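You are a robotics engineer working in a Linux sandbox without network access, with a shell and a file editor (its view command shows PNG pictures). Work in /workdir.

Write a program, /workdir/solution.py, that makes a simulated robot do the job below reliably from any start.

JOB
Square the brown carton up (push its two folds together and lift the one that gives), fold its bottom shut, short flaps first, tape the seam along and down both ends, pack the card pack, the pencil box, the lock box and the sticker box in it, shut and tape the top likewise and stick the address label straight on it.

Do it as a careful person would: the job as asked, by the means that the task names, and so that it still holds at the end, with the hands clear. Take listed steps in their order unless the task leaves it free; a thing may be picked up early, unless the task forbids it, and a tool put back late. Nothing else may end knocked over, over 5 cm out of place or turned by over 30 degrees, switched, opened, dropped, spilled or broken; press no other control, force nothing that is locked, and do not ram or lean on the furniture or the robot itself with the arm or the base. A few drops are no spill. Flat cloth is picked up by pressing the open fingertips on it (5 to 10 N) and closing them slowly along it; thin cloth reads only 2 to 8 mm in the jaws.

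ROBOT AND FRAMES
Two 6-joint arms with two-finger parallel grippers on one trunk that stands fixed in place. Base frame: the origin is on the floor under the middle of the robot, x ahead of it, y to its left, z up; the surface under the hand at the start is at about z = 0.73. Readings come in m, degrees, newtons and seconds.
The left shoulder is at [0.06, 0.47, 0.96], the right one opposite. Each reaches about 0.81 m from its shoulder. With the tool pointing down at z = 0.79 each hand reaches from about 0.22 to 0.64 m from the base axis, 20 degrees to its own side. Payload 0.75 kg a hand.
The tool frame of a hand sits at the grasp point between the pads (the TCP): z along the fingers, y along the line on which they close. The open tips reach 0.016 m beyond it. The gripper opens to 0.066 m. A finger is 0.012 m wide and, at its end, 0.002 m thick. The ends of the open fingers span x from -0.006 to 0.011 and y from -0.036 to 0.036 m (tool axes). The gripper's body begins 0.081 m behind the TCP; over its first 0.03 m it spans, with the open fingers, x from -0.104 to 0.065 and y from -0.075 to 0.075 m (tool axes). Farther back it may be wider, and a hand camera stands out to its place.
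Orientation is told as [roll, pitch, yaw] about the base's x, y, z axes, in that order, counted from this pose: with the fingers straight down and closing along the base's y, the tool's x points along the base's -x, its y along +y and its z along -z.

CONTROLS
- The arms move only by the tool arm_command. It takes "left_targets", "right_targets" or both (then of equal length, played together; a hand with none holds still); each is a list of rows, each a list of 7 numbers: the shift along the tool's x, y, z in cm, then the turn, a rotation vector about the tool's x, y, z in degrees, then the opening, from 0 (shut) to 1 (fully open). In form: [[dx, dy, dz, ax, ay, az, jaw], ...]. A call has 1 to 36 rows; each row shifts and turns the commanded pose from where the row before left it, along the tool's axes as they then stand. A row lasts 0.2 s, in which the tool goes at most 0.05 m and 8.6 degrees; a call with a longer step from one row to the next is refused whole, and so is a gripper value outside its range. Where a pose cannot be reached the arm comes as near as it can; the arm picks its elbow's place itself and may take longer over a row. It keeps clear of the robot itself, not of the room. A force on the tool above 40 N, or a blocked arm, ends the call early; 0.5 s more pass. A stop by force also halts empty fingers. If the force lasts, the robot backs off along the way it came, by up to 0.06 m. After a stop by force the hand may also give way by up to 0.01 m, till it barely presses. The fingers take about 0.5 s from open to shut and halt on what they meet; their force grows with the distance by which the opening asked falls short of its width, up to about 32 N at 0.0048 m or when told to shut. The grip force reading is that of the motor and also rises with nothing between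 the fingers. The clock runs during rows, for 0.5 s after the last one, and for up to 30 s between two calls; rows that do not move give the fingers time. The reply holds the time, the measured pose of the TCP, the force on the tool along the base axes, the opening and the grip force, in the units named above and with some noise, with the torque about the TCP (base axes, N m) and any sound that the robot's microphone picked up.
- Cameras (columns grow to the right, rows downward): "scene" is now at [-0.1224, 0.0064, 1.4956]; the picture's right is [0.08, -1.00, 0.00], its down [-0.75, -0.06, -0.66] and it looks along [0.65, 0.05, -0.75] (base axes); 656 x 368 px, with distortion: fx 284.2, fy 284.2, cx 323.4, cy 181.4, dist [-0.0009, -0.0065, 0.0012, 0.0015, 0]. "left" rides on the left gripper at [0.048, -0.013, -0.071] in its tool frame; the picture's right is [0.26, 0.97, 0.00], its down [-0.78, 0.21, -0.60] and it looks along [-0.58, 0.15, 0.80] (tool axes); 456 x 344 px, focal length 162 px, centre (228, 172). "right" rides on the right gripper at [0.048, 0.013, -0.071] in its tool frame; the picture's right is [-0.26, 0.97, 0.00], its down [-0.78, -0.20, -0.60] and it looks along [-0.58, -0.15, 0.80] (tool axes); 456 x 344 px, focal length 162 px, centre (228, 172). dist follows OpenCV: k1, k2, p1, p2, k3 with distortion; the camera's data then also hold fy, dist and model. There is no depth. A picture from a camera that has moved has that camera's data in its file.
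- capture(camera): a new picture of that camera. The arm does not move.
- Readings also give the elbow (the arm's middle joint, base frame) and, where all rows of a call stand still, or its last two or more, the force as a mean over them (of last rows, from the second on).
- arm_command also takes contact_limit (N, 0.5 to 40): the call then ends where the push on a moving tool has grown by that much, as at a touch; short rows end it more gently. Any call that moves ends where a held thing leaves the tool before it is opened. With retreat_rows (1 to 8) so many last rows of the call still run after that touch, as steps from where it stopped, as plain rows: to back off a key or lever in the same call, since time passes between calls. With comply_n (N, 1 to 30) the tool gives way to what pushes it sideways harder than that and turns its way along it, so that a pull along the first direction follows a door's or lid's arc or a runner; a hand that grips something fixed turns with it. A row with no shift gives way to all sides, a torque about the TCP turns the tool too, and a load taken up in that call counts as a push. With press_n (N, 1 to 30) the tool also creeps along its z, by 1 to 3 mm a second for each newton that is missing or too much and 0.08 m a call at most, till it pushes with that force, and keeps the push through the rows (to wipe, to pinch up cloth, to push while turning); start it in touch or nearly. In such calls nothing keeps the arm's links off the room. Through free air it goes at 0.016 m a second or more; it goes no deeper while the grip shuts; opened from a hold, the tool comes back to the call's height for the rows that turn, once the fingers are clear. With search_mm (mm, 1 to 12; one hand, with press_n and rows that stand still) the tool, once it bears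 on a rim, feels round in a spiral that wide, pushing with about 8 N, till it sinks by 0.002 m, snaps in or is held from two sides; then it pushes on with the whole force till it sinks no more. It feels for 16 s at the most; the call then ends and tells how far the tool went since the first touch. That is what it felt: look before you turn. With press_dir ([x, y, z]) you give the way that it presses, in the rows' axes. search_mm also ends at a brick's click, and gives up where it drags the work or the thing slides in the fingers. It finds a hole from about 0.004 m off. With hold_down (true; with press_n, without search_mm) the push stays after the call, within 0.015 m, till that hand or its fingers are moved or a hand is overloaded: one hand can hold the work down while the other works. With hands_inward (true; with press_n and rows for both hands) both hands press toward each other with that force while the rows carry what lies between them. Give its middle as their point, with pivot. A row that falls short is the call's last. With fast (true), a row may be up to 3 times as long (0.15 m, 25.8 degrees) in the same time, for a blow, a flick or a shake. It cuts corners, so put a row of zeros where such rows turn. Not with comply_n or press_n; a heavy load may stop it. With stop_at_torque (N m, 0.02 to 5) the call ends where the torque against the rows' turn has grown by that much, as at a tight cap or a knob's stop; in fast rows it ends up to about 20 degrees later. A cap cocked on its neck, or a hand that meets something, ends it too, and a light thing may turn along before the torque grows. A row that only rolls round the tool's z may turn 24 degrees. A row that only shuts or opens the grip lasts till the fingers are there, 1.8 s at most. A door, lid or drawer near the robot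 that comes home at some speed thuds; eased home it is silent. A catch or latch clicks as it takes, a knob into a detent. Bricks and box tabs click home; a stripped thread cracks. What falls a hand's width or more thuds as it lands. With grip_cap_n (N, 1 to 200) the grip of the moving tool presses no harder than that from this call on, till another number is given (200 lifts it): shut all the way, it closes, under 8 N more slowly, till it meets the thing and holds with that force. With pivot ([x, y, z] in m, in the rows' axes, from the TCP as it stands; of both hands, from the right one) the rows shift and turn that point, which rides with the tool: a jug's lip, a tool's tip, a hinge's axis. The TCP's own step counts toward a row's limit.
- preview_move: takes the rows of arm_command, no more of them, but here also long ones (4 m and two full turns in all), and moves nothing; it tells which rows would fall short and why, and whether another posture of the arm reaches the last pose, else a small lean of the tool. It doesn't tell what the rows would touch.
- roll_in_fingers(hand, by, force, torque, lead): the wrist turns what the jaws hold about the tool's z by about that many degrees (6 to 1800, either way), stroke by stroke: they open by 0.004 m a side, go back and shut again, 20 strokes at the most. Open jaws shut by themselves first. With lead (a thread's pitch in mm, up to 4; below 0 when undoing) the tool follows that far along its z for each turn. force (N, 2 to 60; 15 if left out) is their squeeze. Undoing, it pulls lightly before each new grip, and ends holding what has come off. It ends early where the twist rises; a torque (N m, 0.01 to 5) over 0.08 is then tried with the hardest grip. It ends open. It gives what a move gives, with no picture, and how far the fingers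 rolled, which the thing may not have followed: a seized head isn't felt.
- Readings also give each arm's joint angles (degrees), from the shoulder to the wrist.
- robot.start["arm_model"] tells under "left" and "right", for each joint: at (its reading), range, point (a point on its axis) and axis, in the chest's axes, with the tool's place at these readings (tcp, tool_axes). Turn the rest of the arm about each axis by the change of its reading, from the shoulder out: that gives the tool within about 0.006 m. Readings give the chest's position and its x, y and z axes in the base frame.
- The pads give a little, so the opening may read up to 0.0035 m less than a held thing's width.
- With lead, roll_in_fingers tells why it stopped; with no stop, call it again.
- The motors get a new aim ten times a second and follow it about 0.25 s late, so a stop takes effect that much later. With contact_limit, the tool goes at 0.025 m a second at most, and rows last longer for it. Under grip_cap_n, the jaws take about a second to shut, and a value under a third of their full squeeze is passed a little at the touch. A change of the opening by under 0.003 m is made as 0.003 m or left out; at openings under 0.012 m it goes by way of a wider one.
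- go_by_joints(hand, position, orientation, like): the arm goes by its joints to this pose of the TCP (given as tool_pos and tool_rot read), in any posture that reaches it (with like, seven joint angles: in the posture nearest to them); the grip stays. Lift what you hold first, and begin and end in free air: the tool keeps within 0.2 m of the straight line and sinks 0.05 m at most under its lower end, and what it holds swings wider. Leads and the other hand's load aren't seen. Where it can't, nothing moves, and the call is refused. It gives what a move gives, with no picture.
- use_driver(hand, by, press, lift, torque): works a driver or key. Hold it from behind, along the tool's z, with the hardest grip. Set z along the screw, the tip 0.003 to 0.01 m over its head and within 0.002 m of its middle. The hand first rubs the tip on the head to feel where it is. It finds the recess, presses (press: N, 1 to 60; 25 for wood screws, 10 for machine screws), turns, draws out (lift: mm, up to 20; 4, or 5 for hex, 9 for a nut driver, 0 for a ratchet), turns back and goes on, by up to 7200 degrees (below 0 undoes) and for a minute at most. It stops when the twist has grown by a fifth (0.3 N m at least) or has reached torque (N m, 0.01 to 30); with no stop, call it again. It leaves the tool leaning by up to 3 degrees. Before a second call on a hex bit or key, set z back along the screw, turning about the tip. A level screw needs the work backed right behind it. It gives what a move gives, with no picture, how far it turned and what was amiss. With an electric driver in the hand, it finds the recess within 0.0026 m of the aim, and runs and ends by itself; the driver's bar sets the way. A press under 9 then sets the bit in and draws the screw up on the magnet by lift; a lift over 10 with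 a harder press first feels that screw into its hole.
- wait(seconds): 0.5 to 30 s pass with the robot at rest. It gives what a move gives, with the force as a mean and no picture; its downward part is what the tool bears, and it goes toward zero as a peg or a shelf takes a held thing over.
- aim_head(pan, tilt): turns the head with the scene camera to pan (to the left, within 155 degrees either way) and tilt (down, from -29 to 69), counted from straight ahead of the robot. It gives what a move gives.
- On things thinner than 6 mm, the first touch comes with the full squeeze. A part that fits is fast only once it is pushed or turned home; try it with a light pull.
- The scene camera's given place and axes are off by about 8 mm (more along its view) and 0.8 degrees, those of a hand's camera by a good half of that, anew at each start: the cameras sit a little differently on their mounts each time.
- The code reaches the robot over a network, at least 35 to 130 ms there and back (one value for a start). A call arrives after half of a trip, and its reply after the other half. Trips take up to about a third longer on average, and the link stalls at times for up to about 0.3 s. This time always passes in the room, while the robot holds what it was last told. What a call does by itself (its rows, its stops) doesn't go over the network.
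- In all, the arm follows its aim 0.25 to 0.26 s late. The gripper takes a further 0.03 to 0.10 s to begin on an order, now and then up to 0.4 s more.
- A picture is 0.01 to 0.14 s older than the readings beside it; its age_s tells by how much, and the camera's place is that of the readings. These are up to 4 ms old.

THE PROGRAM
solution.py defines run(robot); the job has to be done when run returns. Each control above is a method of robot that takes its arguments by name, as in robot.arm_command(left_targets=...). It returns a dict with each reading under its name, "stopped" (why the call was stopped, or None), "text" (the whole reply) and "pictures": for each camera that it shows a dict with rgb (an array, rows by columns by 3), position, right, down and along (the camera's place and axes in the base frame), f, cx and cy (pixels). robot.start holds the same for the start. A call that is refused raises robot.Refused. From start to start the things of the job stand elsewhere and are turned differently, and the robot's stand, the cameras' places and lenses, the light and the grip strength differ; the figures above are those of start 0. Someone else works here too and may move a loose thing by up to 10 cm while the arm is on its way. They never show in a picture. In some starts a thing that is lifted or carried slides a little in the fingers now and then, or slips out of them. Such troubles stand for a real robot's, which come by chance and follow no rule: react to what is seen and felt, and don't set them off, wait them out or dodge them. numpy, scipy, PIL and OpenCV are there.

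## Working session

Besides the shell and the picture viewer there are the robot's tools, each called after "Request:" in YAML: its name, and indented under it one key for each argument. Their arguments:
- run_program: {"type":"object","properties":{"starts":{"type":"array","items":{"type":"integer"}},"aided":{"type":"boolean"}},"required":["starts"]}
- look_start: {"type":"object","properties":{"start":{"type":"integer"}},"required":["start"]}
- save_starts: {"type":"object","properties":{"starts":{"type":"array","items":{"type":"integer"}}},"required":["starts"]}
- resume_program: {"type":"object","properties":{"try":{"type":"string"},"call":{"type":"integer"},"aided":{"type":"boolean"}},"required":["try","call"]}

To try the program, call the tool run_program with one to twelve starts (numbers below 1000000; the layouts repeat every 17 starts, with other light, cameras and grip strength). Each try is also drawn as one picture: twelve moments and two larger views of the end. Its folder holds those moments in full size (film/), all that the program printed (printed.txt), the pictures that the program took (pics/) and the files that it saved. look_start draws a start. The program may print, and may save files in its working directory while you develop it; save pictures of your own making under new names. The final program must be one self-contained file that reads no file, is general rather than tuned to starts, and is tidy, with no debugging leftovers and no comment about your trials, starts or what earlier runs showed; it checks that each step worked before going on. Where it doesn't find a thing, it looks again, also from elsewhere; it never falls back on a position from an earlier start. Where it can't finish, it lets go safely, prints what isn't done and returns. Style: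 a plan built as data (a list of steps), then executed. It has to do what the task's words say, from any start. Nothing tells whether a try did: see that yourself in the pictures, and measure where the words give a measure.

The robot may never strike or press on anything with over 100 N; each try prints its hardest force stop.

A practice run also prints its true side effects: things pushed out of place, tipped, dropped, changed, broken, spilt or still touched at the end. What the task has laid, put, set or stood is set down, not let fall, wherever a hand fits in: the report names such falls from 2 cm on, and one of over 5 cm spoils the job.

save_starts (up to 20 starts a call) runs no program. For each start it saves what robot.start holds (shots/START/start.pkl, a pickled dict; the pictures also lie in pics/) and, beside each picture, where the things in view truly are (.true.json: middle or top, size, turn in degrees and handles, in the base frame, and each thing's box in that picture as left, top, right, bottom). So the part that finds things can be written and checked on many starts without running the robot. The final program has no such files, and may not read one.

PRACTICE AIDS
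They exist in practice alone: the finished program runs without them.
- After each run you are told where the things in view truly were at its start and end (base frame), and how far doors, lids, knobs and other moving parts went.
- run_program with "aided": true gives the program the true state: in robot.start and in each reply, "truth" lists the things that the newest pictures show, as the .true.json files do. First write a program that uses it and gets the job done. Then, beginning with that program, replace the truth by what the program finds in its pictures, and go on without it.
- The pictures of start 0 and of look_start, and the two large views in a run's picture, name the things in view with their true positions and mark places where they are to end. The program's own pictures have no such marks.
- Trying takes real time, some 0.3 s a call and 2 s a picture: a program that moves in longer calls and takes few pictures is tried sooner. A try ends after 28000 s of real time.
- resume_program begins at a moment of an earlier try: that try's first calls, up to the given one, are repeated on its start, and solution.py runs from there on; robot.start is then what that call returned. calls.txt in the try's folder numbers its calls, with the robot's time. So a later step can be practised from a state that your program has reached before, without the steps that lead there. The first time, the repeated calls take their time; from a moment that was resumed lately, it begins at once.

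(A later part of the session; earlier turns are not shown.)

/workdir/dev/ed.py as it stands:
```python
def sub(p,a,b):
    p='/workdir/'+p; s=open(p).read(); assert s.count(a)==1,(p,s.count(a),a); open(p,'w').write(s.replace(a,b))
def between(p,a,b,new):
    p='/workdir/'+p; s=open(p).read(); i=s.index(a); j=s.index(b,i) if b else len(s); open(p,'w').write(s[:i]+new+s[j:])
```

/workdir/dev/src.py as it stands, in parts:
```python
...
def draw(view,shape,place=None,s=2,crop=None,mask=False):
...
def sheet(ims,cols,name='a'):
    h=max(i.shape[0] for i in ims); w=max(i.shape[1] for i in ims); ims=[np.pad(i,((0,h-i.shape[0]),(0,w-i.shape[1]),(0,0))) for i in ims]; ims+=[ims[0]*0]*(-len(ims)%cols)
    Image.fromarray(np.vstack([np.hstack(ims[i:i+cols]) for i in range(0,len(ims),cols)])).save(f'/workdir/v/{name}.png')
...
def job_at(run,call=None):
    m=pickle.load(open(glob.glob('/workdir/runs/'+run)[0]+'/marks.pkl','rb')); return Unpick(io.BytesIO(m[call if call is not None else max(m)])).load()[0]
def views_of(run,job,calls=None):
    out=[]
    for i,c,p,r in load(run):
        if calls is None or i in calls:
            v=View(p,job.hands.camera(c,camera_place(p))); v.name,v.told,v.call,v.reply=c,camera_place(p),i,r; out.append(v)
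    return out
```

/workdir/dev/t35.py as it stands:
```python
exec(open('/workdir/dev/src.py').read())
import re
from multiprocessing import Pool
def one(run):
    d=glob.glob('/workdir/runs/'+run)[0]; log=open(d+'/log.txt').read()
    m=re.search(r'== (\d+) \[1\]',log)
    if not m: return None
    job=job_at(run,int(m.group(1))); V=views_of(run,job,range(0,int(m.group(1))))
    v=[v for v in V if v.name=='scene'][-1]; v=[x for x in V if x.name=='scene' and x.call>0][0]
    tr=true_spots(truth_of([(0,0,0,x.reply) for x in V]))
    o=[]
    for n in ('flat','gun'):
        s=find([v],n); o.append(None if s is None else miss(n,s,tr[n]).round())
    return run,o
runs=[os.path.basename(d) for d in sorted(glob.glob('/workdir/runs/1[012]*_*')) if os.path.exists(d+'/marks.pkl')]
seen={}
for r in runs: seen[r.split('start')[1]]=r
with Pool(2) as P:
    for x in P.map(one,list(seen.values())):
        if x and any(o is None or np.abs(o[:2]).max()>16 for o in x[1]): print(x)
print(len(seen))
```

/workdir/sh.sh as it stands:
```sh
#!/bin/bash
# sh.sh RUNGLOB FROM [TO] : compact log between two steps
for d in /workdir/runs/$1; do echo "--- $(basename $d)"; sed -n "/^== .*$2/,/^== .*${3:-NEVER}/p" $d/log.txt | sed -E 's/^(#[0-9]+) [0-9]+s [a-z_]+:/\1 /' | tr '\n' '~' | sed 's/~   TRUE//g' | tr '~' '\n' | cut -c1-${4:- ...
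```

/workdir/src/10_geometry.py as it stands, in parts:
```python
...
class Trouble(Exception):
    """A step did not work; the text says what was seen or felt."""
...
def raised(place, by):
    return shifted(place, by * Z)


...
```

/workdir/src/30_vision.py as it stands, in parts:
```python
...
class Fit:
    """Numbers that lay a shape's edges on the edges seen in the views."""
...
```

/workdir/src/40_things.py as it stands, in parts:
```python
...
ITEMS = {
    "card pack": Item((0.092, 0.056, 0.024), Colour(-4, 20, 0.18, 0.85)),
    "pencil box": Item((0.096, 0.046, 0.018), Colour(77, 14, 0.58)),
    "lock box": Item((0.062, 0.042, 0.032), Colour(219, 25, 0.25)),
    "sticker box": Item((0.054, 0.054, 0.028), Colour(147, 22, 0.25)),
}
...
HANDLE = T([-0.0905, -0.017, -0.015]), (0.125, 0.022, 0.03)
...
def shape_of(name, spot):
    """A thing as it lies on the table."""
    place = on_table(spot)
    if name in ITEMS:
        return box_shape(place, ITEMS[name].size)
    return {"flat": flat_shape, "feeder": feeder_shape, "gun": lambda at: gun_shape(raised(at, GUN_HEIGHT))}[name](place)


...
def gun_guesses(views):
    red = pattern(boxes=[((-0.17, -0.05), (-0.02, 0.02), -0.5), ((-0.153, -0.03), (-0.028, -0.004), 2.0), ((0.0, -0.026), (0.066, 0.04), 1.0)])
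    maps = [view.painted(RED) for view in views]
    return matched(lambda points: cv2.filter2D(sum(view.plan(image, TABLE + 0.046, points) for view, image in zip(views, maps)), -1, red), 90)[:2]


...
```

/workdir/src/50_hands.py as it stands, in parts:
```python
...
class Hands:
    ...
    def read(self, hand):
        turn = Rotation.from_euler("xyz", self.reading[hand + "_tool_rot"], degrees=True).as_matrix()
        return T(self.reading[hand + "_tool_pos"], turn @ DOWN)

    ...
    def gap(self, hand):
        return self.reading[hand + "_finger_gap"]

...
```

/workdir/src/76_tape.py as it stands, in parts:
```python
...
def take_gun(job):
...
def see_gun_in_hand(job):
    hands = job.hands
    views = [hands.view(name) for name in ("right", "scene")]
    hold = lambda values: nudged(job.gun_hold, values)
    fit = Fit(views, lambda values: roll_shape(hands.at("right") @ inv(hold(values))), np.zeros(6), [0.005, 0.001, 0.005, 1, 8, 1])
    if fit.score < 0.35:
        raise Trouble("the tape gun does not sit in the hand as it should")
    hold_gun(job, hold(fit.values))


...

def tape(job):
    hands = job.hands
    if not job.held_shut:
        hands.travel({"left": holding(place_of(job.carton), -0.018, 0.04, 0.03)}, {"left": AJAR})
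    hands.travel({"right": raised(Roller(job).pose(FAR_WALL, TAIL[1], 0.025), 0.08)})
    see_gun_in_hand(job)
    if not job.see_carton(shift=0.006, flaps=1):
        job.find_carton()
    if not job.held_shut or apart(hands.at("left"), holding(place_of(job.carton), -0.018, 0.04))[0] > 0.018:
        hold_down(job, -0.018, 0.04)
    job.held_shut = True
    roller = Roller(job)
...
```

View /workdir/v/a.png

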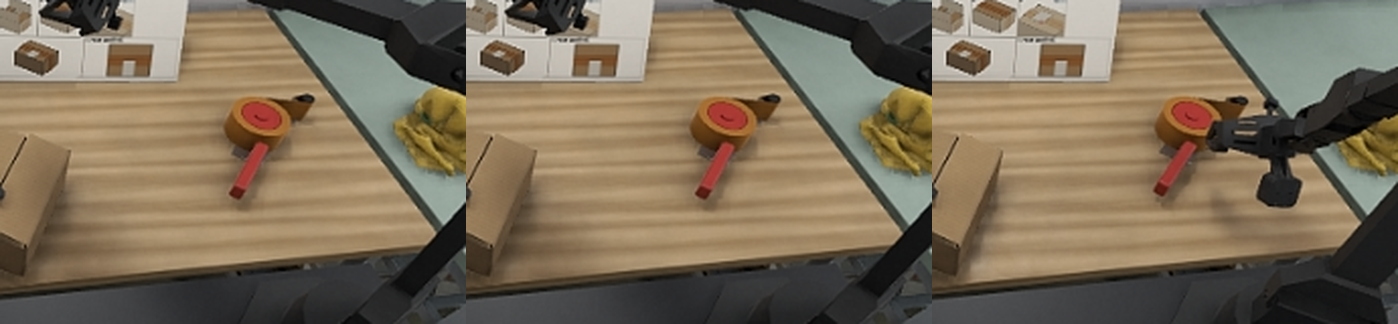

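```bash
cd /workdir && python3 - <<'E'
exec(open('/workdir/dev/ed.py').read())
sub('src/76_tape.py','''def tape(job):
    hands = job.hands
''','''def tape(job):
    hands = job.hands
    take_gun(job)
''')
sub('src/76_tape.py','''    if fit.score < 0.35:
        raise Trouble("the tape gun does not''','''    if fit.score < 0.35 or not -0.003 < hands.gap("right") - HANDLE[1][1] < 0.012:
        raise Trouble("the tape gun does not''')
sub('src/40_things.py',''', -1, red), 90)[:2]''',''', -1, red), 180)[:2]''')
E
python3 dev/t35.py; ./sh.sh '128_start61' 'square the carton' 'stand it' 190 | head -70; ./sh.sh '128_start75' 'make room' 'bring the' 190 | head -70; grep -n "STOP" runs/128_start{69,75,61}/log.txt | cut -c1-200
```

```text
46
--- 128_start61
== 66 [4] square the carton up
#67 travel l 289,77,788 e -1,-1,0 F 1,-1,2 g 45.9 | r 439,-309,788 e -1,0,-1 F 1,0,1 g 46.5 | 
#69 move l 289,78,755 e -2,-0,-1 F 1,-1,1 g 45.9 | r 437,-310,755 e -3,-1,-2 F -3,-0,2 g 46.5 | 
#70 settle l 290,80,754 e -0,2,-2 F -3,5,2 g 45.9 | r 441,-310,755 e 1,-1,-1 F -1,-0,-2 g 46.5 | 
#71 settle l 293,78,754 e 2,-0,-1 F -0,-1,-2 g 45.9 | 
#72 move l 293,78,746 e 2,1,3 F -4,8,10 g 45.9 | r 442,-310,750 e 2,-1,-1 F -3,0,2 g 46.5 | 
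#73 move l 293,78,746 e 2,1,3 F -4,8,10 g 45.9 | r 442,-310,748 e 2,-1,-1 F -5,-1,4 g 46.5 | 
#74 move l 293,78,746 e 2,1,3 F -5,8,10 g 45.9 | r 442,-310,748 e 2,-1,1 F -6,-2,8 g 46.8 | 
#75 move l 293,78,746 e 2,1,3 F -4,8,10 g 45.9 | r 442,-311,748 e 2,-1,3 F -7,-2,12 g 47.0 | 
#76 move l 293,78,746 e 2,0,0 F -1,1,2 g 45.9 | r 442,-311,748 e 2,-1,1 F -6,-0,4 g 46.5 | 
#77 move l 299,47,750 e -1,-0,1 F -2,4,2 g 45.9 | 
#78 move l 300,45,752 e -1,3,-1 F -2,5,2 g 45.9 | r 436,-298,748 e 7,-13,-3 F 7,-6,-3 g 46.5 | 
#79 move l 302,41,755 e -0,1,-0 F -1,4,1 g 45.9 | r 424,-280,773 e 5,-13,-7 F 6,-4,-5 g 46.5 | 
Trouble in the step 'square the carton up': the fingers have slipped off the folds at trouble LW=2
#81 move l 302,40,756 e 0,-1,1 F -0,-1,-1 g 45.9 | r 423,-282,768 e -2,-1,-6 F 2,2,2 g 46.5 | 
#82 move l 296,50,811 e -2,1,-3 F 4,-5,-2 g 45.9 | r 430,-298,819 e 0,-0,-5 F -0,-0,-3 g 46.5 | 
#83 travel l 348,361,994 e 1,-0,1 F 4,-2,1 g 45.9 | 
#84 travel r 347,-360,994 e 0,1,1 F -1,-0,-4 g 46.5 |  recovered LW=2
   OWN at 335,-34,21 skew -87 flaps 5,4,1,-3 0.122 True
== 88 [3] bring the flat carton into reach
#95 travel l 345,362,994 e -2,2,0 F 2,-0,0 g 45.9 | r 348,-360,998 e 1,1,4 F 1,0,-0 g 46.5 | 
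== 98 [4] square the carton up
#99 travel l 285,89,787 e -1,-1,-0 F -2,4,2 g 45.9 | r 436,-296,789 e -1,0,0 F -5,-1,3 g 46.5 | 
#101 move l 285,88,756 e -0,-1,0 F -2,2,1 g 45.9 | r 438,-296,757 e 0,0,0 F -4,-1,3 g 46.5 | 
#102 move l 284,89,746 e -1,-1,3 F -4,9,14 g 45.9 | r 438,-296,751 e 1,0,-0 F -5,-1,4 g 46.5 | 
#103 move l 284,89,746 e -1,-1,3 F -5,8,15 g 45.9 | r 439,-296,750 e 1,0,1 F -4,-1,2 g 46.5 | 
#104 move l 285,89,746 e -1,-1,3 F -4,8,14 g 45.9 | r 439,-296,748 e 1,0,1 F -6,-1,5 g 46.8 | 
#105 move l 285,89,746 e -1,-1,3 F -5,8,14 g 45.9 | r 439,-296,748 e 1,0,3 F -5,-2,8 g 47.0 | 
#106 move l 284,89,746 e -1,-1,1 F -2,3,4 g 45.9 | r 438,-296,748 e 1,0,1 F -3,0,1 g 46.5 | 
#107 move l 295,60,750 e 0,0,0 F -2,4,2 g 45.9 | 
#108 move l 296,59,751 e -1,5,-2 F -2,6,3 g 45.9 | r 434,-287,750 e 9,-15,-2 F 8,-6,-4 g 46.5 | 
#109 move l 296,57,753 e -1,5,-3 F -3,8,2 g 45.9 | r 430,-281,777 e 14,-26,-4 F 8,-10,-4 g 46.5 | 
#110 move l 298,54,758 e -0,2,-3 F 3,-6,-3 g 45.9 | r 401,-230,823 e -2,-2,-4 F 0,-0,-3 g 46.5 | 
Trouble in the step 'square the carton up': the fingers have slipped off the folds at trouble LW=2
#112 move l 298,55,757 e 0,1,-1 F 0,-1,1 g 45.9 | r 399,-230,823 e -2,1,-1 F 2,2,1 g 46.5 | 
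#113 move l 293,69,812 e 0,1,-3 F 3,-5,-4 g 45.9 | r 405,-242,878 e -1,0,-3 F -1,1,-4 g 46.5 | 
#114 travel l 347,361,994 e 0,0,1 F 4,-0,2 g 45.9 | 
#115 travel r 346,-360,994 e -0,0,1 F 5,2,1 g 46.5 |  recovered LW=2
   OWN at 329,-16,23 skew -88 flaps 3,-0,4,-6 0.122 True
== 119 [3] bring the flat carton into reach
#126 travel l 344,362,994 e -3,2,0 F 1,-0,0 g 45.9 | r 345,-362,994 e -2,-2,-0 F 3,1,-0 g 46.5 | 
== 129 [4] square the carton up
#130 travel l 274,107,787 e -2,1,-0 F -2,4,2 g 45.9 | r 436,-278,789 e -1,-1,1 F -5,0,2 g 46.5 | 
#132 move l 276,106,756 e 0,0,0 F -1,2,2 g 45.9 | r 438,-277,757 e 1,-0,0 F -5,-1,3 g 46.5 | 
#133 move l 275,106,746 e -1,1,3 F -5,10,14 g 45.9 | r 438,-277,750 e 1,-0,-1 F -5,-1,3 g 46.5 | 
#134 move l 275,106,746 e -1,1,3 F -7,10,14 g 45.9 | r 438,-277,749 e 1,-1,-1 F -4,-1,3 g 46.5 | 
#135 move l 275,106,746 e -1,1,3 F -6,10,14 g 45.9 | r 439,-277,748 e 2,-0,1 F -5,-1,6 g 46.8 | 
#136 move l 275,106,746 e -1,1,3 F -7,11,14 g 45.9 | r 439,-277,748 e 2,-0,3 F -7,-3,11 g 47.0 | 
#137 move l 275,106,746 e -1,1,1 F -2,4,2 g 45.9 | r 439,-277,748 e 1,-0,1 F -1,-1,3 g 46.8 | 
   STOP stopped in row 6 (left hand): the force on the tool passed its limit at 40 N (the readings are from after the 
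#139 move l 286,81,750 e -1,5,1 F -2,4,1 g 45.9 | 
#140 move l 286,80,750 e -3,10,-3 F -4,7,0 g 45.9 | r 431,-266,749 e 7,-14,-3 F 8,-5,-4 g 46.5 | 
#141 move l 286,81,750 e -4,13,-6 F -3,11,-1 g 45.9 | r 428,-263,776 e 14,-29,-4 F 9,-12,-2 g 46.5 | 
#142 move l 283,87,746 e -8,19,-14 F -2,2,-4 g 45.9 | r 421,-236,829 e 21,-27,2 F 4,-12,2 g 46.5 | 
#143 move l 283,87,747 e -7,16,-12 F 1,-1,-6 g 45.9 | r 420,-237,829 e 10,-12,2 F 0,-6,0 g 46.5 | 
#144 move l 424,5,748 e 2,12,-8 F -0,2,0 g 45.9 | r 472,-248,896 e 8,-7,7 F -3,-5,6 g 46.5 | 
#145 move l 421,-0,774 e 0,11,-13 F 5,-4,-6 g 45.9 | r 460,-206,899 e 4,-3,3 F -4,-4,1 g 46.8 | 
#146 move l 424,-14,818 e 1,11,-13 F 0,1,-3 g 45.9 | r 453,-168,894 e 7,-10,1 F -5,-8,1 g 46.8 | 
#147 move l 423,2,765 e -0,7,-3 F -5,4,3 g 45.9 | r 453,-181,894 e -1,4,2 F 5,5,4 g 46.5 | 
#148 move l 424,7,746 e -3,6,-5 F -1,1,-2 g 45.9 | r 468,-236,899 e -1,2,4 F 4,2,6 g 46.8 | 
#149 move l 423,23,749 e -2,5,-7 F 5,-4,-5 g 45.9 | r 481,-301,879 e -1,-1,-1 F 4,2,0 g 46.5 | 
#150 move l 425,24,799 e -1,6,-7 F 4,-4,-5 g 45.9 | r 481,-331,916 e -0,-0,-4 F 0,-0,-4 g 46.5 | 
#151 travel l 347,363,997 e -0,2,3 F 4,-1,1 g 45.9 | r 346,-360,994 e -1,0,1 F 4,1,1 g 46.5 |   LW=61 at 446,-156,800 yaw 10
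   OWN at 443,-122,10 skew -29 flaps 3,0,-1,2
== 156 [5] stand it bottom up
--- 128_start75
== 25 [2] make room
#26 travel l 348,361,992 e 1,0,-1 F 0,-0,1 g 65.9 | r 346,-360,995 e -1,0,1 F 6,1,2 g 65.9 | 
#30 travel l 348,157,816 e -2,0,-0 F -5,4,2 g 60.0 | 
#32 travel l 352,156,794 e -1,-2,1 F -1,1,2 g 60.0 | 
#33 move l 352,158,754 e -1,-0,-0 F 1,-1,2 g 60.0 | 
#34 grip l 352,158,752 e -1,1,-1 F 0,-1,4 g 41.3 | 
#35 move l 353,159,798 e 0,1,-2 F -0,-0,-5 g 41.3 | 
#36 travel l 542,174,771 e 2,4,0 F 1,-0,1 g 41.3 | 
#37 settle l 538,169,769 e -2,-1,-2 F -6,4,1 g 41.3 | 
#38 settle l 539,172,766 e -1,2,-5 F 9,-6,-2 g 41.3 | 
#39 move l 538,173,751 e 2,1,11 F -9,5,13 g 41.4 | 
#40 grip l 536,174,745 e 0,2,5 F -5,4,11 g 59.8 | 
#41 move l 538,173,795 e -2,3,-6 F 0,-1,-4 g 60.5 | 
#44 travel l 384,-10,815 e -1,-2,-1 F -2,4,1 g 65.9 | 
#46 travel l 383,-9,793 e -1,-0,0 F -1,1,2 g 65.9 | 
#47 move l 382,-10,754 e -1,-0,0 F 0,-1,2 g 65.9 | 
#48 grip l 381,-9,750 e -2,0,-3 F 1,-1,2 g 55.7 | 
#49 move l 381,-9,792 e -3,1,-7 F -0,-0,-4 g 55.7 | 
#50 travel l 343,222,772 e -2,2,1 F 1,-2,1 g 55.7 | 
#51 settle l 343,222,769 e -2,2,-2 F -3,2,1 g 55.7 | 
#52 settle l 345,220,770 e 0,0,-1 F -3,3,1 g 55.7 | 
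#53 move l 346,220,749 e 4,-2,4 F -4,4,14 g 56.2 | 
#54 grip l 346,221,745 e 3,-1,0 F -1,-0,10 g 65.4 | 
#55 move l 347,220,797 e 2,-0,-4 F -1,-1,-3 g 65.9 | 
#58 travel r 513,-74,818 e 0,-1,2 F -10,-6,1 g 65.9 | 
#60 travel r 511,-70,792 e 1,-2,1 F -3,-2,2 g 65.9 | 
#61 settle r 510,-66,791 e 0,2,-0 F 0,1,2 g 65.9 | 
#62 move r 511,-56,753 e -0,2,-0 F -8,-8,2 g 65.9 | 
#63 grip r 511,-53,753 e 0,4,0 F -8,-8,3 g 45.0 | 
#64 move r 507,-68,790 e -3,-0,-7 F 2,2,-2 g 45.0 | 
#65 travel r 394,45,770 e 14,-11,-3 F -5,-14,-1 g 45.0 | 
#66 settle r 393,52,775 e 13,-4,3 F -3,-13,1 g 45.0 | 
#67 settle r 389,53,773 e 9,-3,1 F 15,8,-2 g 45.0 | 
#68 move r 383,53,751 e 6,2,12 F 5,-6,7 g 45.0 | 
#69 grip r 378,53,746 e 1,2,7 F 4,-5,7 g 63.2 | 
#70 move r 349,45,759 e -31,2,-41 F 16,26,-16 g 64.0 | 
   STOP stopped in row 4 (right hand): the force on the tool passed its limit at 49 N (the readings are from after the
#71 travel r 363,19,765 e 0,0,0 F -4,-3,0 g 64.0 | 
Trouble in the step 'make room': a hand met something on its way at trouble LW=2
#73 move l 360,214,811 e 5,-1,2 F -0,-0,-3 g 65.9 | r 361,23,768 e -2,4,3 F -5,-7,-0 g 64.0 | 
#74 move l 363,214,874 e 4,-1,2 F 0,-0,-4 g 65.9 | r 363,20,824 e -2,2,-3 F -1,1,-2 g 64.0 | 
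#75 travel l 347,362,997 e 1,2,3 F 4,0,1 g 65.9 | 
#76 travel r 350,-358,997 e 4,2,3 F 5,1,0 g 64.0 |  recovered LW=2
== 78 [2] make room
#79 travel l 346,363,996 e -1,2,3 F 3,-2,1 g 65.9 | r 348,-361,995 e 1,-0,2 F 4,1,0 g 64.0 | 
#83 travel l 368,92,822 e 3,-3,6 F -5,5,1 g 65.9 | 
#85 travel l 372,93,800 e 4,-3,6 F -5,5,2 g 65.9 | 
#86 settle l 370,94,795 e 3,-2,1 F 0,-0,1 g 65.9 | 
#87 settle l 368,97,793 e 0,1,-1 F 1,-2,2 g 65.9 | 
#88 move l 368,96,754 e 1,1,0 F 0,0,3 g 65.9 | 
#89 grip l 369,96,754 e 1,1,-0 F 1,-2,3 g 45.1 | 
#90 move l 368,97,795 e 1,1,-5 F -0,-1,-4 g 45.1 | 
#92 travel l 495,94,779 e 5,-1,8 F 1,-0,1 g 45.0 | 
#93 settle l 492,96,770 e 2,1,-1 F 0,-1,2 g 45.0 | 
#94 settle l 488,95,768 e -2,0,-3 F 3,-2,-2 g 45.0 | 
#95 move l 488,96,751 e 2,-2,11 F -9,8,13 g 45.3 | 
#96 grip l 487,96,745 e 1,-2,5 F -2,1,10 g 63.7 | 
#97 move l 488,96,794 e -2,1,-7 F 2,-0,-3 g 64.2 | 
== 97 [3] bring the flat carton into reach
runs/128_start69/log.txt:39:   STOP stopped in row 1 (left hand): the force on the tool passed its limit at 40 N (the readings are from after the 
runs/128_start69/log.txt:348:   STOP stopped in row 13 (right hand): the held thing left the tool; the commanded pose is now the measured one
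runs/128_start75/log.txt:47:   STOP stopped in row 4 (right hand): the force on the tool passed its limit at 49 N (the readings are from after the
runs/128_start75/log.txt:326:   STOP stopped in row 1 (left hand): the force on the tool passed its limit at 42 N (the readings are from after the 
runs/128_start61/log.txt:94:   STOP stopped in row 6 (left hand): the force on the tool passed its limit at 40 N (the readings are from after the 
```

```bash
cd /workdir && cat src/70_boxes.py
```

```text
# ---------------------------------------------------------------- picking and placing the small boxes

def jaw_for(name):
    return min(1.0, (ITEMS[name].size[1] + 0.018) / WIDE_OPEN)


def turns_of(name):
    size = ITEMS[name].size
    return (0, 90, 180, 270) if size[0] == size[1] else (0, 180)


def grip_room(job, name, hand, pose):
    """The room that a hand has round this grip of a box, and on its way out; up to 12 mm counts."""
    hands = job.hands
    if hands.spare(hand, pose) < 3:
        return -1.0
    return min(0.012, hands.clearance(hand, [pose, backed(pose, 0.02), backed(pose, 0.045)], jaw_for(name), (name,)))


def packing_way(hands, place, name, grip):
    """The left hand's poses with a box over the carton, between its flaps, and at its place in it."""
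    y, under = STACKS[name]
    stack = stack_place(place, y, ITEMS[under].size[2] if under else 0)
    inside = stack @ T(turn=Rz(180 - spot_of(grip)[2])) @ grip
    return [hands.hovering("left", shifted(inside, 0.008 * stack[:3, 0]), TABLE + 0.2 - inside[2, 3]), raised(inside, 0.05), inside]


def packing_grip(job, name, spot):
    """A nearly upright grip of the left hand that leaves the hand's body in the middle of the carton; None if there is none."""
    stands = job.carton and job.carton.height == ON_BOTTOM
    carton = job.carton if stands else Carton(job.chosen["packing"], 0.0, (SPREAD, 0, SPREAD, 0), ON_BOTTOM)
    for pitch in (6, 10, 3, 15, 0):
        along = min(abs(STACKS[name][0]) - 0.0195 - 0.0016 * pitch, 0.02, ITEMS[name].size[0] / 2 - 0.013)
        for grip in (item_grip(turn, pitch, along) for turn in turns_of(name)):
            pose = on_table(spot) @ grip
            if grip_room(job, name, "left", pose) > 0.008 and box_distance(hand_points(pose, 1), *carton_box(carton)).min() > 0.008:
                if min(job.hands.spare("left", pose) for pose in packing_way(job.hands, place_of(carton), name, grip)) > (0 if stands else -4):
                    return grip


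def take(job, name, choose):
    """Picks a box up; choose gives the hand and the grip for its spot."""
    hands = job.hands
    job.look_for(name, "left")
    for _ in range(5):
        spot, size = job.spots[name], ITEMS[name].size
        hand, grip, *more = choose()
        hands.travel({hand: hands.hovering(hand, backed(on_table(spot) @ grip, 0.045), 0.02)}, {hand: jaw_for(name)})
        pose = job.sight(hand, name)
        turn = wrap(job.spots[name][2] - spot[2], 360 / len(turns_of(name)))
        if np.linalg.norm(job.spots[name][:2] - spot[:2]) > 0.012 or abs(turn) > 10 or ITEMS[name].size != size:
            continue
        pose = pose @ T(turn=Rz(spot[2] + turn - job.spots[name][2])) @ grip
        hands.travel({hand: backed(pose, 0.04)}, ignore=(name,))
        hands.settle(hand)
        hands.move({hand: pose}, step=0.012)
        hands.settle(hand, within=0.003)
        hands.grip({hand: 0}, 12)
        if abs(hands.gap(hand) - ITEMS[name].size[1] + 0.002) < 0.004:
            job.carried = (hand, name, pose, job.spots[name])
            job.note(name, None)
            hands.load[hand] = Load(0.8, np.zeros(3), box_points(inv(grip), ITEMS[name].size))
            hands.move({hand: [raised(pose, 0.006), raised(backed(pose, 0.04), 0.006)]}, step=0.015)
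            return hand, grip, *more
        hands.grip({hand: jaw_for(name)})
        hands.move({hand: backed(pose, 0.05)}, step=0.015)
    raise Trouble(f"the {name} would not be gripped")


def still_holding(job, hand, name):
    if job.hands.gap(hand) < ITEMS[name].size[1] - 0.012:
        job.hands.load[hand] = NO_LOAD
        raise Trouble(f"the {name} has slipped out of the fingers")


def set_down(job, hand, name, pose):
    """Lowers a held box from just over its place until it bears on something, and lets go."""
    hands = job.hands
    still_holding(job, hand, name)
    hands.settle(hand)
    hands.move({hand: pressing(hand, raised(pose, -0.002), -4 * Z)}, step=0.008)
    hands.load[hand], job.carried = NO_LOAD, None
    hands.grip({hand: jaw_for(name)})


def best_grips(job, name, spot):
    """The hands and grips that can take a box from this spot, the roomiest first. Far out, only one aslant and near its end may do."""
    usual = (0,), (0, 15, -15, 30, -30, 42, -42), (0,) if ITEMS[name].size[0] < 0.08 else (0, 0.02, -0.02), (0.005,)
    stretched = (0, 8, -8), (36, -36, 44, -44, 52, -52), np.array([1, -1]) * (ITEMS[name].size[0] / 2 - 0.015), (0.009,)
    for choices in (usual, stretched):
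        grips = [(hand, item_grip(turn + skew, pitch, along, height), abs(pitch) + 200 * abs(along) + abs(skew))
                 for hand in SIDE for turn in turns_of(name) for skew, pitch, along, height in itertools.product(*choices)]
        rated = [(grip_room(job, name, hand, on_table(spot) @ grip) - 0.00002 * cost, hand, grip) for hand, grip, cost in grips]
        found = [(hand, grip) for room, hand, grip in sorted(rated, key=lambda entry: -entry[0]) if room > 0.002]
        if found:
            break
    return found


def gap_round(job, name, spot):
    """How far a box at this spot keeps from the other things."""
    outline = box_points(on_table(spot), ITEMS[name].size, 0.025)
    return min(box_distance(outline, *box).min() for other, boxes in job.hands.room.items() if other != name for box in boxes)


def parking_plan(job, name):
    """A hand, a grip and a spot out of the way where the left hand can take the box for packing."""
    grips, size = best_grips(job, name, job.spots[name]), ITEMS[name].size

    def free_spots(xs, ys, reserved):
        merits = []
        for spot in map(np.array, itertools.product(xs, ys, (0, 30, 60, 90, 120, 150))):
            inside = job.on_top(rectangle(on_table(spot), size))
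            if inside > 0.012 and box_distance(reserved, on_table(spot), size).min() > 0.016:
                gap = gap_round(job, name, spot)
                if gap > 0.016:
                    merits.append((min(gap, 0.026) + 0.3 * min(inside, 0.09) + 0.02 * spot[1] - 0.03 * max(gap - 0.04, 0), spot))
        return [spot for _, spot in sorted(merits, key=lambda pair: -pair[0])]

    areas = ((np.arange(0.24, 0.62, 0.015), np.arange(0.08, 0.46, 0.015), job.reserved()),
             (np.arange(0.26, 0.46, 0.02), np.arange(-0.06, 0.14, 0.02), np.zeros((1, 3))))
    for area in areas if grips else ():
        for spot in free_spots(*area)[:150]:
            if packing_grip(job, name, spot) is not None or area is areas[1] and any(hand == "left" for hand, _ in best_grips(job, name, spot)):
                for hand, grip in grips[:12]:
                    for turn in (0, 180):
                        if grip_room(job, name, hand, on_table(spot + [0, 0, turn]) @ grip) > 0.01:
                            return hand, grip, spot + [0, 0, turn]
    raise Trouble(f"there is no grip and no free place for the {name}")


def put_down(job, hand, name, pose, spot):
    hands = job.hands
    hands.travel({hand: raised(pose, 0.02)})
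    set_down(job, hand, name, pose)
    job.note(name, spot)
    hands.move({hand: backed(pose, 0.05)}, step=0.02)
    if hand == "right":
        hands.rest(hand)


def dragging_plan(job, name):
    """A hand and its poses on top of a box that draw it to a spot nearby from which it can be taken."""
    hands, here, size = job.hands, job.spots[name], ITEMS[name].size
    touches = [(hand, tip([*here[:2], TABLE + size[2]], Rz(turn) @ Ry(pitch) @ DOWN))
               for hand in SIDE for pitch in (0, 15, -15, 30, -30, 40, -40) for turn in range(0, 360, 20)]
    touches = [(hand, pose) for hand, pose in touches if hands.clearance(hand, [raised(pose, -0.005), raised(pose, 0.03)], 0.4, [name]) > 0.012]
    least = min(gap_round(job, name, here) - 0.002, 0.008)
    for far, angle in itertools.product((0.04, 0.06, 0.09, 0.12), range(0, 360, 30)):
        by = far * Rz(angle)[:, 0]
        free = all(gap_round(job, name, here + by * share) > least for share in shares(4)) and job.on_top(rectangle(on_table(here + by), size)) > 0
        if free and touches and all(best_grips(job, name, here + by * share) for share in (1, 0.7)):
            room = lambda touch: min(0.025, hands.clearance(touch[0], [touch[1], shifted(touch[1], by)], 0.4, [name])) - 0.02 * touch[1][2, 2]
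            hand, pose = max(touches, key=room)
            if hands.clearance(hand, [pose, shifted(pose, by)], 0.4, [name]) > 0.012:
                return hand, pose, by
    raise Trouble(f"there is no grip for the {name} and no room to draw it")


def drag(job, name):
    hands = job.hands
    job.look_for(name, "left")
    hand, pose, by = dragging_plan(job, name)
    hands.travel({hand: raised(pose, 0.03)}, {hand: 0.4})
    hands.settle(hand)
    hands.move({hand: [pose, pressing(hand, pose, -7 * Z), pressing(hand, shifted(pose, by), 3 * unit(by) - 7 * Z)]}, step=0.008)
    hands.move({hand: raised(hands.at(hand), 0.04)}, step=0.015)
    job.note(name, job.spots[name] + by)
    hands.rest(hand)
    job.look_for(name, "left")


def park(job, name):
    if not best_grips(job, name, job.spots[name]):
        drag(job, name)
    if in_the_way(job, name):
        hand, grip, spot = take(job, name, lambda: parking_plan(job, name))
        put_down(job, hand, name, on_table(spot) @ grip, spot)


def parkable(job, name):
    try:
        return bool((parking_plan if best_grips(job, name, job.spots[name]) else dragging_plan)(job, name))
    except Trouble:
        return False


def in_the_way(job, name):
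    """2 if a box lies where the carton and the hands will be, 1 if it lies where it cannot be taken for packing, else 0."""
    return 2 if box_distance(job.reserved(), *job.hands.room[name][0]).min() < 0.01 else int(packing_grip(job, name, job.spots[name]) is None)


def make_room(job):
    """Moves the small boxes aside that lie where the carton and the hands will be."""
    job.hands.rest()
    views = [job.hands.view("scene")]
    for name in ITEMS:
        spot = find(views, name)
        if name not in job.spots or spot is not None and np.linalg.norm((spot - job.spots[name])[:2]) > 0.025:
            job.look_for(name, *SIDE)
    for _ in range(8):
        awkward = sorted(((in_the_way(job, name), job.spots[name][1], name) for name in ITEMS), reverse=True)
        name = next((name for need, _, name in awkward if need and parkable(job, name)), None)
        if name is None:
            break
        park(job, name)
    if any(box_distance(job.reserved(), *job.hands.room[name][0]).min() < 0.001 for name in ITEMS):
        raise Trouble("the small boxes could not be moved out of the way")
```

```bash
cd /workdir && cat src/77_turn.py src/80_label.py; grep -h "^Trouble" runs/1{15,21,28}_*/log.txt | cut -c1-110 | sed 's/ at trouble.*//; s/ at .*//' | sort | uniq -c | sort -rn | head -40; for r in runs/1{15,21,28}_*; do grep -c "slipped off the folds\|would not give\|come down on" $r/log.txt; done | tr '\n' ' '; sed -n '322,328p' runs/128_start75/log.txt | cut -c1-200
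```

```text
# ---------------------------------------------------------------- turning the carton over and packing it

SQUEEZE, MID_AIR = 12.0, T([0.385, -0.04, TABLE + 0.204], Rz(100))


def turn_over(job):
    """Both hands clamp the carton by two opposite upright edges and roll it over between them."""
    hands = job.hands
    if job.carton.height == ON_BOTTOM:
        return
    job.maybe = [job.carton, Carton(job.chosen["packing"], 0.0, OPEN, ON_BOTTOM)]
    hands.rest()
    if not job.see_carton(*SIDE, shift=0.015, flaps=0.5):
        raise Trouble("the carton is not where it was")
    start, end = diagonal(job.carton.spot, ON_FLAPS - FLIP_HEIGHT), diagonal(job.chosen["packing"], ON_BOTTOM + FLIP_HEIGHT, True)

    def clamp(states, force=SQUEEZE, **pace):
        hands.move({hand: [pressing(hand, corner_grip(line, hand, *state), -END[hand] * force * line[:3, 0]) for line, *state in states]
                    for hand in SIDE}, **pace)
        if force and np.linalg.norm(hands.tips("left") - hands.tips("right")) < 0.175:
            raise Trouble("the carton is not between the hands")

    hands.travel({hand: hands.hovering(hand, corner_grip(start, hand, 0, FLIP_PITCH, 0.045), 0.02) for hand in SIDE}, {hand: 1 for hand in SIDE})
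    job.confirm_carton()
    clamp([(start, 0, FLIP_PITCH, 0.04)], 0, step=0.012)
    hands.settle(*SIDE, within=0.003)
    clamp([(start, 0, FLIP_PITCH, 0.005)], 0, step=0.01)
    clamp([(start, 0, FLIP_PITCH)], step=0.008)
    leg = lambda low, share: T([*mix(low, MID_AIR, share ** 2)[:2, 3], mix(low, MID_AIR, share)[2, 3]], mix(low, MID_AIR, share ** 2)[:3, :3])
    clamp([(leg(start, share), 0, FLIP_PITCH * (1 - share)) for share in shares(7)], step=0.015, turn=5)
    clamp([(MID_AIR, roll, 0) for roll in sweep(0, 180, 6)], turn=6.5)
    clamp([(leg(end, 1 - share), 180, -FLIP_PITCH * share) for share in shares(9)[:-1]], step=0.015, turn=5)
    clamp([(raised(end, -0.005), 180, -FLIP_PITCH)], step=0.005)
    clamp([(end, 180, -FLIP_PITCH, 0.02), (raised(end, 0.015), 180, -FLIP_PITCH, 0.045)], 0, step=0.01)
    job.note_carton(job.maybe[1])
    job.creased = job.taped = False
    hands.rest()
    if not job.see_carton(*SIDE, shift=0.015, flaps=6):
        raise Trouble("the carton does not stand on its bottom")
    job.maybe = []


def spread_flaps(job):
    """Bends the long flaps outward, so that the hand fits in between them."""
    hands, place = job.hands, place_of(job.carton)
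    hands.travel({hand: raised(spreading(place, hand, 14), 0.045) for hand in SIDE}, {hand: 0 for hand in SIDE})
    job.confirm_carton()
    hands.move({hand: spreading(place, hand, 14) for hand in SIDE}, step=0.015)
    outward = lambda hand, angle: place[:3, :3] @ Rz(90 + 90 * END[hand]) @ Ry(-angle) @ X
    hands.move({hand: [pressing(hand, spreading(place, hand, angle), 6 * outward(hand, angle)) for angle in sweep(0, -58, 6)] for hand in SIDE}, step=0.008)
    hands.move({hand: [spreading(place, hand, -12), raised(spreading(place, hand, -12), 0.05)] for hand in SIDE}, step=0.015)
    job.note_carton(flaps=(SPREAD, job.carton.flaps[1], SPREAD, job.carton.flaps[3]))
    hands.rest()
    if not job.see_carton(*SIDE, flaps=(10, 3, 10, 3)) or max(job.carton.flaps[::2]) > -15:
        raise Trouble("the long flaps have not stayed open")


def in_carton(job, name):
    """Whether the left hand's camera, from over the carton, sees a box's colour in it."""
    view = job.hands.view("left")
    inside = rectangle(raised(on_table(job.carton.spot), 0.04), (2 * HALF_WIDE, 2 * HALF_LONG))
    return view.share(view.painted(ITEMS[name].colour), [inside]) > 0.012


def pack(job, name):
    """Stacks a box in one half of the carton."""
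    hands = job.hands

    def choose():
        grip = packing_grip(job, name, job.spots[name])
        if grip is None:
            raise Trouble(f"the {name} lies where the hand cannot take it for packing")
        return "left", grip

    if name not in job.spots:
        hands.travel({"left": packing_way(hands, place_of(job.carton), name, item_grip(0, 6, 0))[0]}, {"left": 1})
        if in_carton(job, name):
            return
    job.look_for(name, "left")
    for _ in range(3):
        if packing_grip(job, name, job.spots[name]) is None:
            park(job, name)
    _, grip = take(job, name, choose)
    hands.travel({"left": packing_way(hands, place_of(job.carton), name, grip)[0]})
    still_holding(job, "left", name)
    if not job.see_carton("right", shift=0.004, flaps=2):
        job.find_carton()
    above, between, inside = packing_way(hands, place_of(job.carton), name, grip)
    hands.move({"left": above})
    hands.settle("left")
    hands.move({"left": [between, raised(inside, 0.015)]}, step=0.015)
    set_down(job, "left", name, inside)
    hands.move({"left": [between, above]}, step=0.02)
    if not in_carton(job, name):
        raise Trouble(f"the {name} is not to be seen in the carton")

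# ---------------------------------------------------------------- the label

LABEL_GOAL = T([0.031, 0, LID], Rz(-90))
PEEL = ((0.003, 0, 0.012, 12), (0.009, -0.002, 0.02, 25), (0.017, -0.006, 0.028, 36), (0.025, -0.012, 0.04, 40), (0.03, -0.02, 0.065, 40))


def label_pinch(label, yaw, by=(0, 0, 0), pitch=12, peel=0):
    """The left hand's fingers above and under the label's left front corner, or this far from there."""
    return label @ tip(np.add([-0.017, 0.026, 0.003], by), Ry(peel) @ Rz(yaw) @ Ry(pitch) @ pointing(X, -Z))


def peeling(label, yaw):
    """The poses in which the hand looks at the label, comes up to it, pinches it, and peels it off its backing."""
    coming = [label_pinch(label, yaw, (-0.053, 0.01, 0.037), 25), label_pinch(label, yaw, (-0.028, 0, 0)), label_pinch(label, yaw)]
    return coming + [label_pinch(label, yaw, by, peel=peel) for *by, peel in PEEL]


def laying(goal, yaw, height):
    return label_pinch(goal, yaw, (0.1 * height, 0, height - 0.003), 30)


def best_yaw(job, label):
    """The way to come at the label that leaves the hand the most room, at the feeder and on the carton."""
    hands, goal = job.hands, place_of(job.carton) @ LABEL_GOAL

    def room(yaw):
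        way = [laying(goal, yaw, height) for height in (0.07, 0.035, 0)]
        at_feeder = [hands.clearance("left", peeling(label, yaw + doubt), 0.5, ["feeder"]) for doubt in (-7, 0, 7)]
        return min(0.035, *at_feeder, hands.clearance("left", way, 0, ["carton"]))

    return max(range(-20, -91, -5), key=lambda yaw: room(yaw) - 0.00005 * abs(yaw + 50))


def see_label(views, near, spread):
    """How the label lies in this place's frame, or None if it isn't near; the spread is for its shift and its turn."""
    place = lambda values: nudged(T(), values)
    white = [view.painted(WHITE) for view in views]
    whiteness = lambda fit: max(view.share(image, [rectangle(near @ place(fit.values), LABEL_SIZE)]) for view, image in zip(views, white))
    fits = [Fit(views, lambda values: label_shape(near @ place(values)), [x, y, 0, 0, 0, 0], spread)
            for x in (0, -0.012, 0.012) for y in (0, -0.01, 0.01)]
    best = max(fits, key=lambda fit: fit.score + whiteness(fit))
    print("   label fit", round(best.score, 2), best.seen, round(whiteness(best), 2), best.values)
    return place(best.values) if best.score > 0.4 and whiteness(best) > 0.35 else None


def take_label(job):
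    hands = job.hands
    if job.label_yaw is not None:
        return
    hands.rest()
    feeder = on_table(job.look_for("feeder"))
    label = feeder @ T([-LABEL_AHEAD, 0, LABEL_HEIGHT])
    yaw = best_yaw(job, label)
    hands.travel({"left": peeling(label, yaw)[0]}, {"left": 0.5})
    view = hands.view("left")
    view.uncover(box_points(feeder, FEEDER_SIZE, 1))
    seen = see_label([view], label, (0.008, 0.008, 0.003, 0.3, 0.3, 5))
    if seen is None:
        raise Trouble("the label is not on its feeder")
    _, before, pinch, *peel = peeling(label @ seen, yaw)
    hands.move({"left": before}, step=0.012)
    hands.settle("left", within=0.0015)
    hands.move({"left": pinch}, step=0.008)
    hands.grip({"left": 0})
    hands.move({"left": peel}, step=0.004, turn=4)
    job.label_yaw = yaw


def stick_label(job):
    """The left hand lays the label on the lid, and lets go once the right hand holds it down."""
    hands, yaw = job.hands, job.label_yaw
    if yaw is None:
        return
    goal = lambda: place_of(job.carton) @ LABEL_GOAL
    dab = lambda x, y, z: goal() @ tip([x, y, z], Rz(110) @ Ry(-25) @ DOWN)
    hands.travel({"left": laying(goal(), yaw, 0.07), "right": shifted(dab(0, 0, 0.11), -0.09 * goal()[:3, 1])}, {"right": 1})
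    views = [hands.view(name) for name in ("scene", "right")]
    seen = see_label(views, hands.at("left") @ inv(label_pinch(T(), yaw)), (0.004, 0.004, 0.005, 10, 10, 6))
    if seen is None:
        job.label_yaw = None
        raise Trouble("the label is not in the hand")
    if not job.fit_carton(views, flaps=0.5):
        raise Trouble("the carton is not where it was")
    aim = goal() @ inv(raised(on_table(spot_of(seen)), -TABLE))
    hands.move({"left": laying(aim, yaw, 0.035)}, step=0.012)
    hands.settle("left")
    hands.move({"left": laying(aim, yaw, 0.005)}, step=0.005)
    hands.move({"right": [dab(0.006, -0.006, 0.04), dab(0.006, -0.006, 0.005), pressing("right", dab(0.006, -0.006, 0), -8 * Z)]}, {"right": 0}, step=0.012)
    hands.grip({"left": 0.15})
    job.label_yaw = None
    hands.move({"left": [backed(laying(aim, yaw, 0.005), 0.015), backed(laying(aim, yaw, 0.007), 0.05)]}, step=0.005)
    hands.rest("left")


def rub_label(job):
    """Presses the label on all over, and sees that it lies straight."""
    hands = job.hands
    hands.move({"right": raised(hands.at("right"), 0.05)}, step=0.015)
    hands.rest()
    for rubbed in (False, True):
        views = [hands.view(name) for name in ("scene", *SIDE)]
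        job.fit_carton(views, flaps=0.5)
        goal = place_of(job.carton) @ LABEL_GOAL
        seen = see_label(views, goal, (0.01, 0.01, 0.002, 1, 1, 10))
        if seen is None:
            raise Trouble("the label is not on the carton")
        if not rubbed:
            dab = lambda x, y, z: goal @ tip(app(seen, [x, y, 0]) * [1, 1, 0] + z * Z, Rz(110) @ Ry(-25) @ DOWN)
            hands.travel({"right": dab(0, 0, 0.04)}, {"right": 0})
            for x, y in ((-0.018, -0.026), (-0.018, 0.024), (0.018, 0.024), (0.018, -0.026), (0, 0)):
                hands.move({"right": [raised(hands.at("right"), 0.016), dab(x, y, 0.012), dab(x, y, 0), pressing("right", dab(x, y, 0), -8 * Z)]}, step=0.01)
            hands.move({"right": dab(0, 0, 0.05)}, step=0.015)
            hands.rest()
    if abs(spot_of(seen)[2]) > 10:
        raise Trouble("the label lies askew")

     12 Trouble in the step 'tape the bottom': the carton has given way under the roller
      9 Trouble in the step 'square the carton up': a move was stopped by a force
      5 Trouble in the step 'square the carton up': the fingers have slipped off the folds
      5 Trouble in the step 'make room': what the left hand carried has slipped out of its fingers
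      4 Trouble in the step 'stick the label on': the label is not in the hand
      4 Trouble in the step 'pack the sticker box': the sticker box is nowhere to be seen
      4 Trouble in the step 'bring the flat carton into reach': the flat is nowhere to be seen
      3 Trouble in the step 'take the tape gun': the right arm cannot reach [ 0.414 -0.574  0.834] that way
      3 Trouble in the step 'take the label': the left arm fell short of its aim
      3 Trouble in the step 'put the gun back': no free way for the right hand to [ 0.406 -0.611  0.857]
      3 Trouble in the step 'put the gun back': no free way for the right hand to [ 0.382 -0.528  0.857]
      3 Trouble in the step 'pack the pencil box': the pencil box is nowhere to be seen
      2 Trouble in the step 'tape the top': the tape gun does not sit in the hand as it should
      2 Trouble in the step 'pack the lock box': the lock box would not be gripped
      2 Trouble in the step 'fold the bottom's long flaps': a flap is not between the fingers
      1 Trouble in the step 'tape the top': what the right hand carried has slipped out of its fingers
      1 Trouble in the step 'tape the top': the carton has given way under the roller
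      1 Trouble in the step 'square the carton up': the carton would not give
      1 Trouble in the step 'pack the pencil box': what the left hand carried has slipped out of its fingers
      1 Trouble in the step 'pack the lock box': what the left hand carried has slipped out of its fingers
      1 Trouble in the step 'pack the lock box': the lock box lies where the hand cannot take it for packing
      1 Trouble in the step 'make room': no free way for the left hand to [0.433 0.026 0.816]
      1 Trouble in the step 'make room': a move was stopped by a force
      1 Trouble in the step 'make room': a hand met something on its way
      1 Trouble in the step 'look over the table': the pictures of the three cameras do not agree
      1 Trouble in the step 'fold the top's long flaps': the long flaps are not shut
      1 Trouble in the step 'fold the bottom's long flaps': the left arm cannot reach [ 0.278 -0.064  0.935] that way
      1 Trouble in the step 'fold the bottom's long flaps': a flap has jammed
1 0 0 0 0 0 1 0 0 1 1 0 0 0 0 0 0 0 0 0 0 0 0 0 0 2 0 0 0 0 0 0 0 0 0 0 #395 665s take:travel l 461,182,798 e 2,-3,5 F -4,3,1 g 65.9 | 
#396 666s take:settle l 458,186,792 e -1,0,-2 F -4,3,2 g 65.9 | 
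#397 666s take:settle l 459,185,792 e 1,-1,-2 F 3,-1,-3 g 65.9 | 
#398 668s take:move l 462,182,773 e 6,-1,19 F -6,6,23 g 65.9 | 
   STOP stopped in row 1 (left hand): the force on the tool passed its limit at 42 N (the readings are from after the 
#399 669s take:settle l 462,181,773 e 0,0,0 F -1,0,4 g 65.9 | 
#400 675s take:grip l 462,181,774 e 0,0,0 F -2,1,1 g 0.0 | 
```

```bash
cd /workdir && sed -n '316,338p' runs/128_start75/log.txt | cut -c1-170; cat > dev/t36.py <<'E'
exec(open('/workdir/dev/src.py').read())
run='128_start75'
import re
marks=[int(x) for x in re.findall(r'== (\d+) \[',open(f'/workdir/runs/{run}/log.txt').read())]
job=job_at(run,max(m for m in marks if m<392)); V=views_of(run,job,range(389,404)); ims=[]
print(job.spots)
for v in V:
    tr={t['name']:t for t in v.reply.get('truth',[])}
    print(v.call,v.name,{n:(t['centre'],t['yaw']) for n,t in tr.items() if n in ITEMS})
    if v.name=='left':
        n='sticker box'
        f=Fit([v], lambda values: shape_of(n,values[:3]), [*job.spots[n], 0], (0.008, 0.008, 4, 0.005),lambda values: [raised(v.place, values[3])])
        print(f.values,f.score,f.seen)
        ims.append(draw(v,shape_of(n,f.values[:3]),raised(v.place,f.values[3])))
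sheet(ims,2)
E
python3 dev/t36.py
```

```text
#385 650s set_down:grip l 321,-53,766 e -1,-0,-0 F 1,-2,2 g 60.3 | 
#386 653s pack:move l 326,-48,924 e -1,1,-6 F 1,-1,-2 g 60.3 | 
   TRUE  BBF=90 BTF=-21 FTF=-25 LW=87 RBF=90 at 332,-34,777 yaw -30
   OWN at 338,-33,-31 skew 4 flaps -26,1,-20,1
== 388 [18] pack the sticker box
#393 664s take:travel l 462,188,822 e 3,-3,6 F 1,-0,1 g 65.9 | 
#395 665s take:travel l 461,182,798 e 2,-3,5 F -4,3,1 g 65.9 | 
#396 666s take:settle l 458,186,792 e -1,0,-2 F -4,3,2 g 65.9 | 
#397 666s take:settle l 459,185,792 e 1,-1,-2 F 3,-1,-3 g 65.9 | 
#398 668s take:move l 462,182,773 e 6,-1,19 F -6,6,23 g 65.9 | 
   STOP stopped in row 1 (left hand): the force on the tool passed its limit at 42 N (the readings are from after the 
#399 669s take:settle l 462,181,773 e 0,0,0 F -1,0,4 g 65.9 | 
#400 675s take:grip l 462,181,774 e 0,0,0 F -2,1,1 g 0.0 | 
#401 676s take:grip l 463,181,774 e 0,-1,1 F -2,0,0 g 65.9 | 
#402 677s take:move l 458,188,799 e -1,1,-4 F -0,-0,-3 g 65.9 | 
#403 678s take:travel l 458,188,812 e -1,1,-4 F 1,0,-3 g 65.9 | 
#406 680s take:travel l 469,181,795 e 1,3,0 F -6,4,0 g 65.9 | 
#407 681s take:settle l 467,176,794 e -0,-1,-0 F -7,4,1 g 65.9 | 
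#408 682s take:move l 465,173,753 e -0,-1,-2 F -1,2,2 g 65.9 | 
#409 685s take:grip l 464,173,751 e -1,-1,-4 F -0,1,1 g 53.1 | 
#410 686s take:move l 468,174,797 e 1,-4,-3 F 3,-2,-3 g 53.1 | 
#411 693s pack:travel l 344,-17,931 e -3,-1,1 F -6,9,-2 g 53.1 | 
#414 694s pack:move l 345,-17,931 e -2,-1,1 F -6,11,-3 g 53.1 | 
{'feeder': array([0.65 , 0.006, 0.   ]), 'sticker box': array([ 0.448,  0.176, 52.217]), 'leaflet': array([ 0.811, -0.347, -1.   ]), 'gun': array([ 0.467, -0.619, 11.402])}
389 scene {'card pack': ([0.359, 0.014, 0.749], 60.0), 'pencil box': ([0.308, -0.072, 0.746], -121.0), 'lock box': ([0.314, -0.063, 0.771], -120.0), 'sticker box': ([0.44, 0.176, 0.744], -127.0)}
390 left {'card pack': ([0.359, 0.014, 0.749], 60.0), 'pencil box': ([0.308, -0.072, 0.746], -121.0), 'lock box': ([0.314, -0.063, 0.771], -120.0), 'sticker box': ([0.44, 0.176, 0.744], -127.0)}
[ 0.448  0.176 52.217  0.   ] 0.0 6
391 scene {'card pack': ([0.359, 0.014, 0.749], 60.0), 'pencil box': ([0.308, -0.072, 0.746], -121.0), 'lock box': ([0.314, -0.063, 0.771], -120.0), 'sticker box': ([0.44, 0.176, 0.744], -127.0)}
392 left {'card pack': ([0.359, 0.014, 0.749], 60.0), 'pencil box': ([0.308, -0.072, 0.746], -121.0), 'lock box': ([0.314, -0.063, 0.771], -120.0), 'sticker box': ([0.44, 0.176, 0.744], -127.0)}
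[ 0.448  0.176 52.217  0.   ] 0.0 6
394 left {'card pack': ([0.359, 0.014, 0.749], 60.0), 'pencil box': ([0.308, -0.072, 0.746], -121.0), 'lock box': ([0.314, -0.063, 0.771], -120.0), 'sticker box': ([0.44, 0.176, 0.744], -127.0)}
[ 0.448  0.172 52.086 -0.003] 0.7851366606711581 8
```

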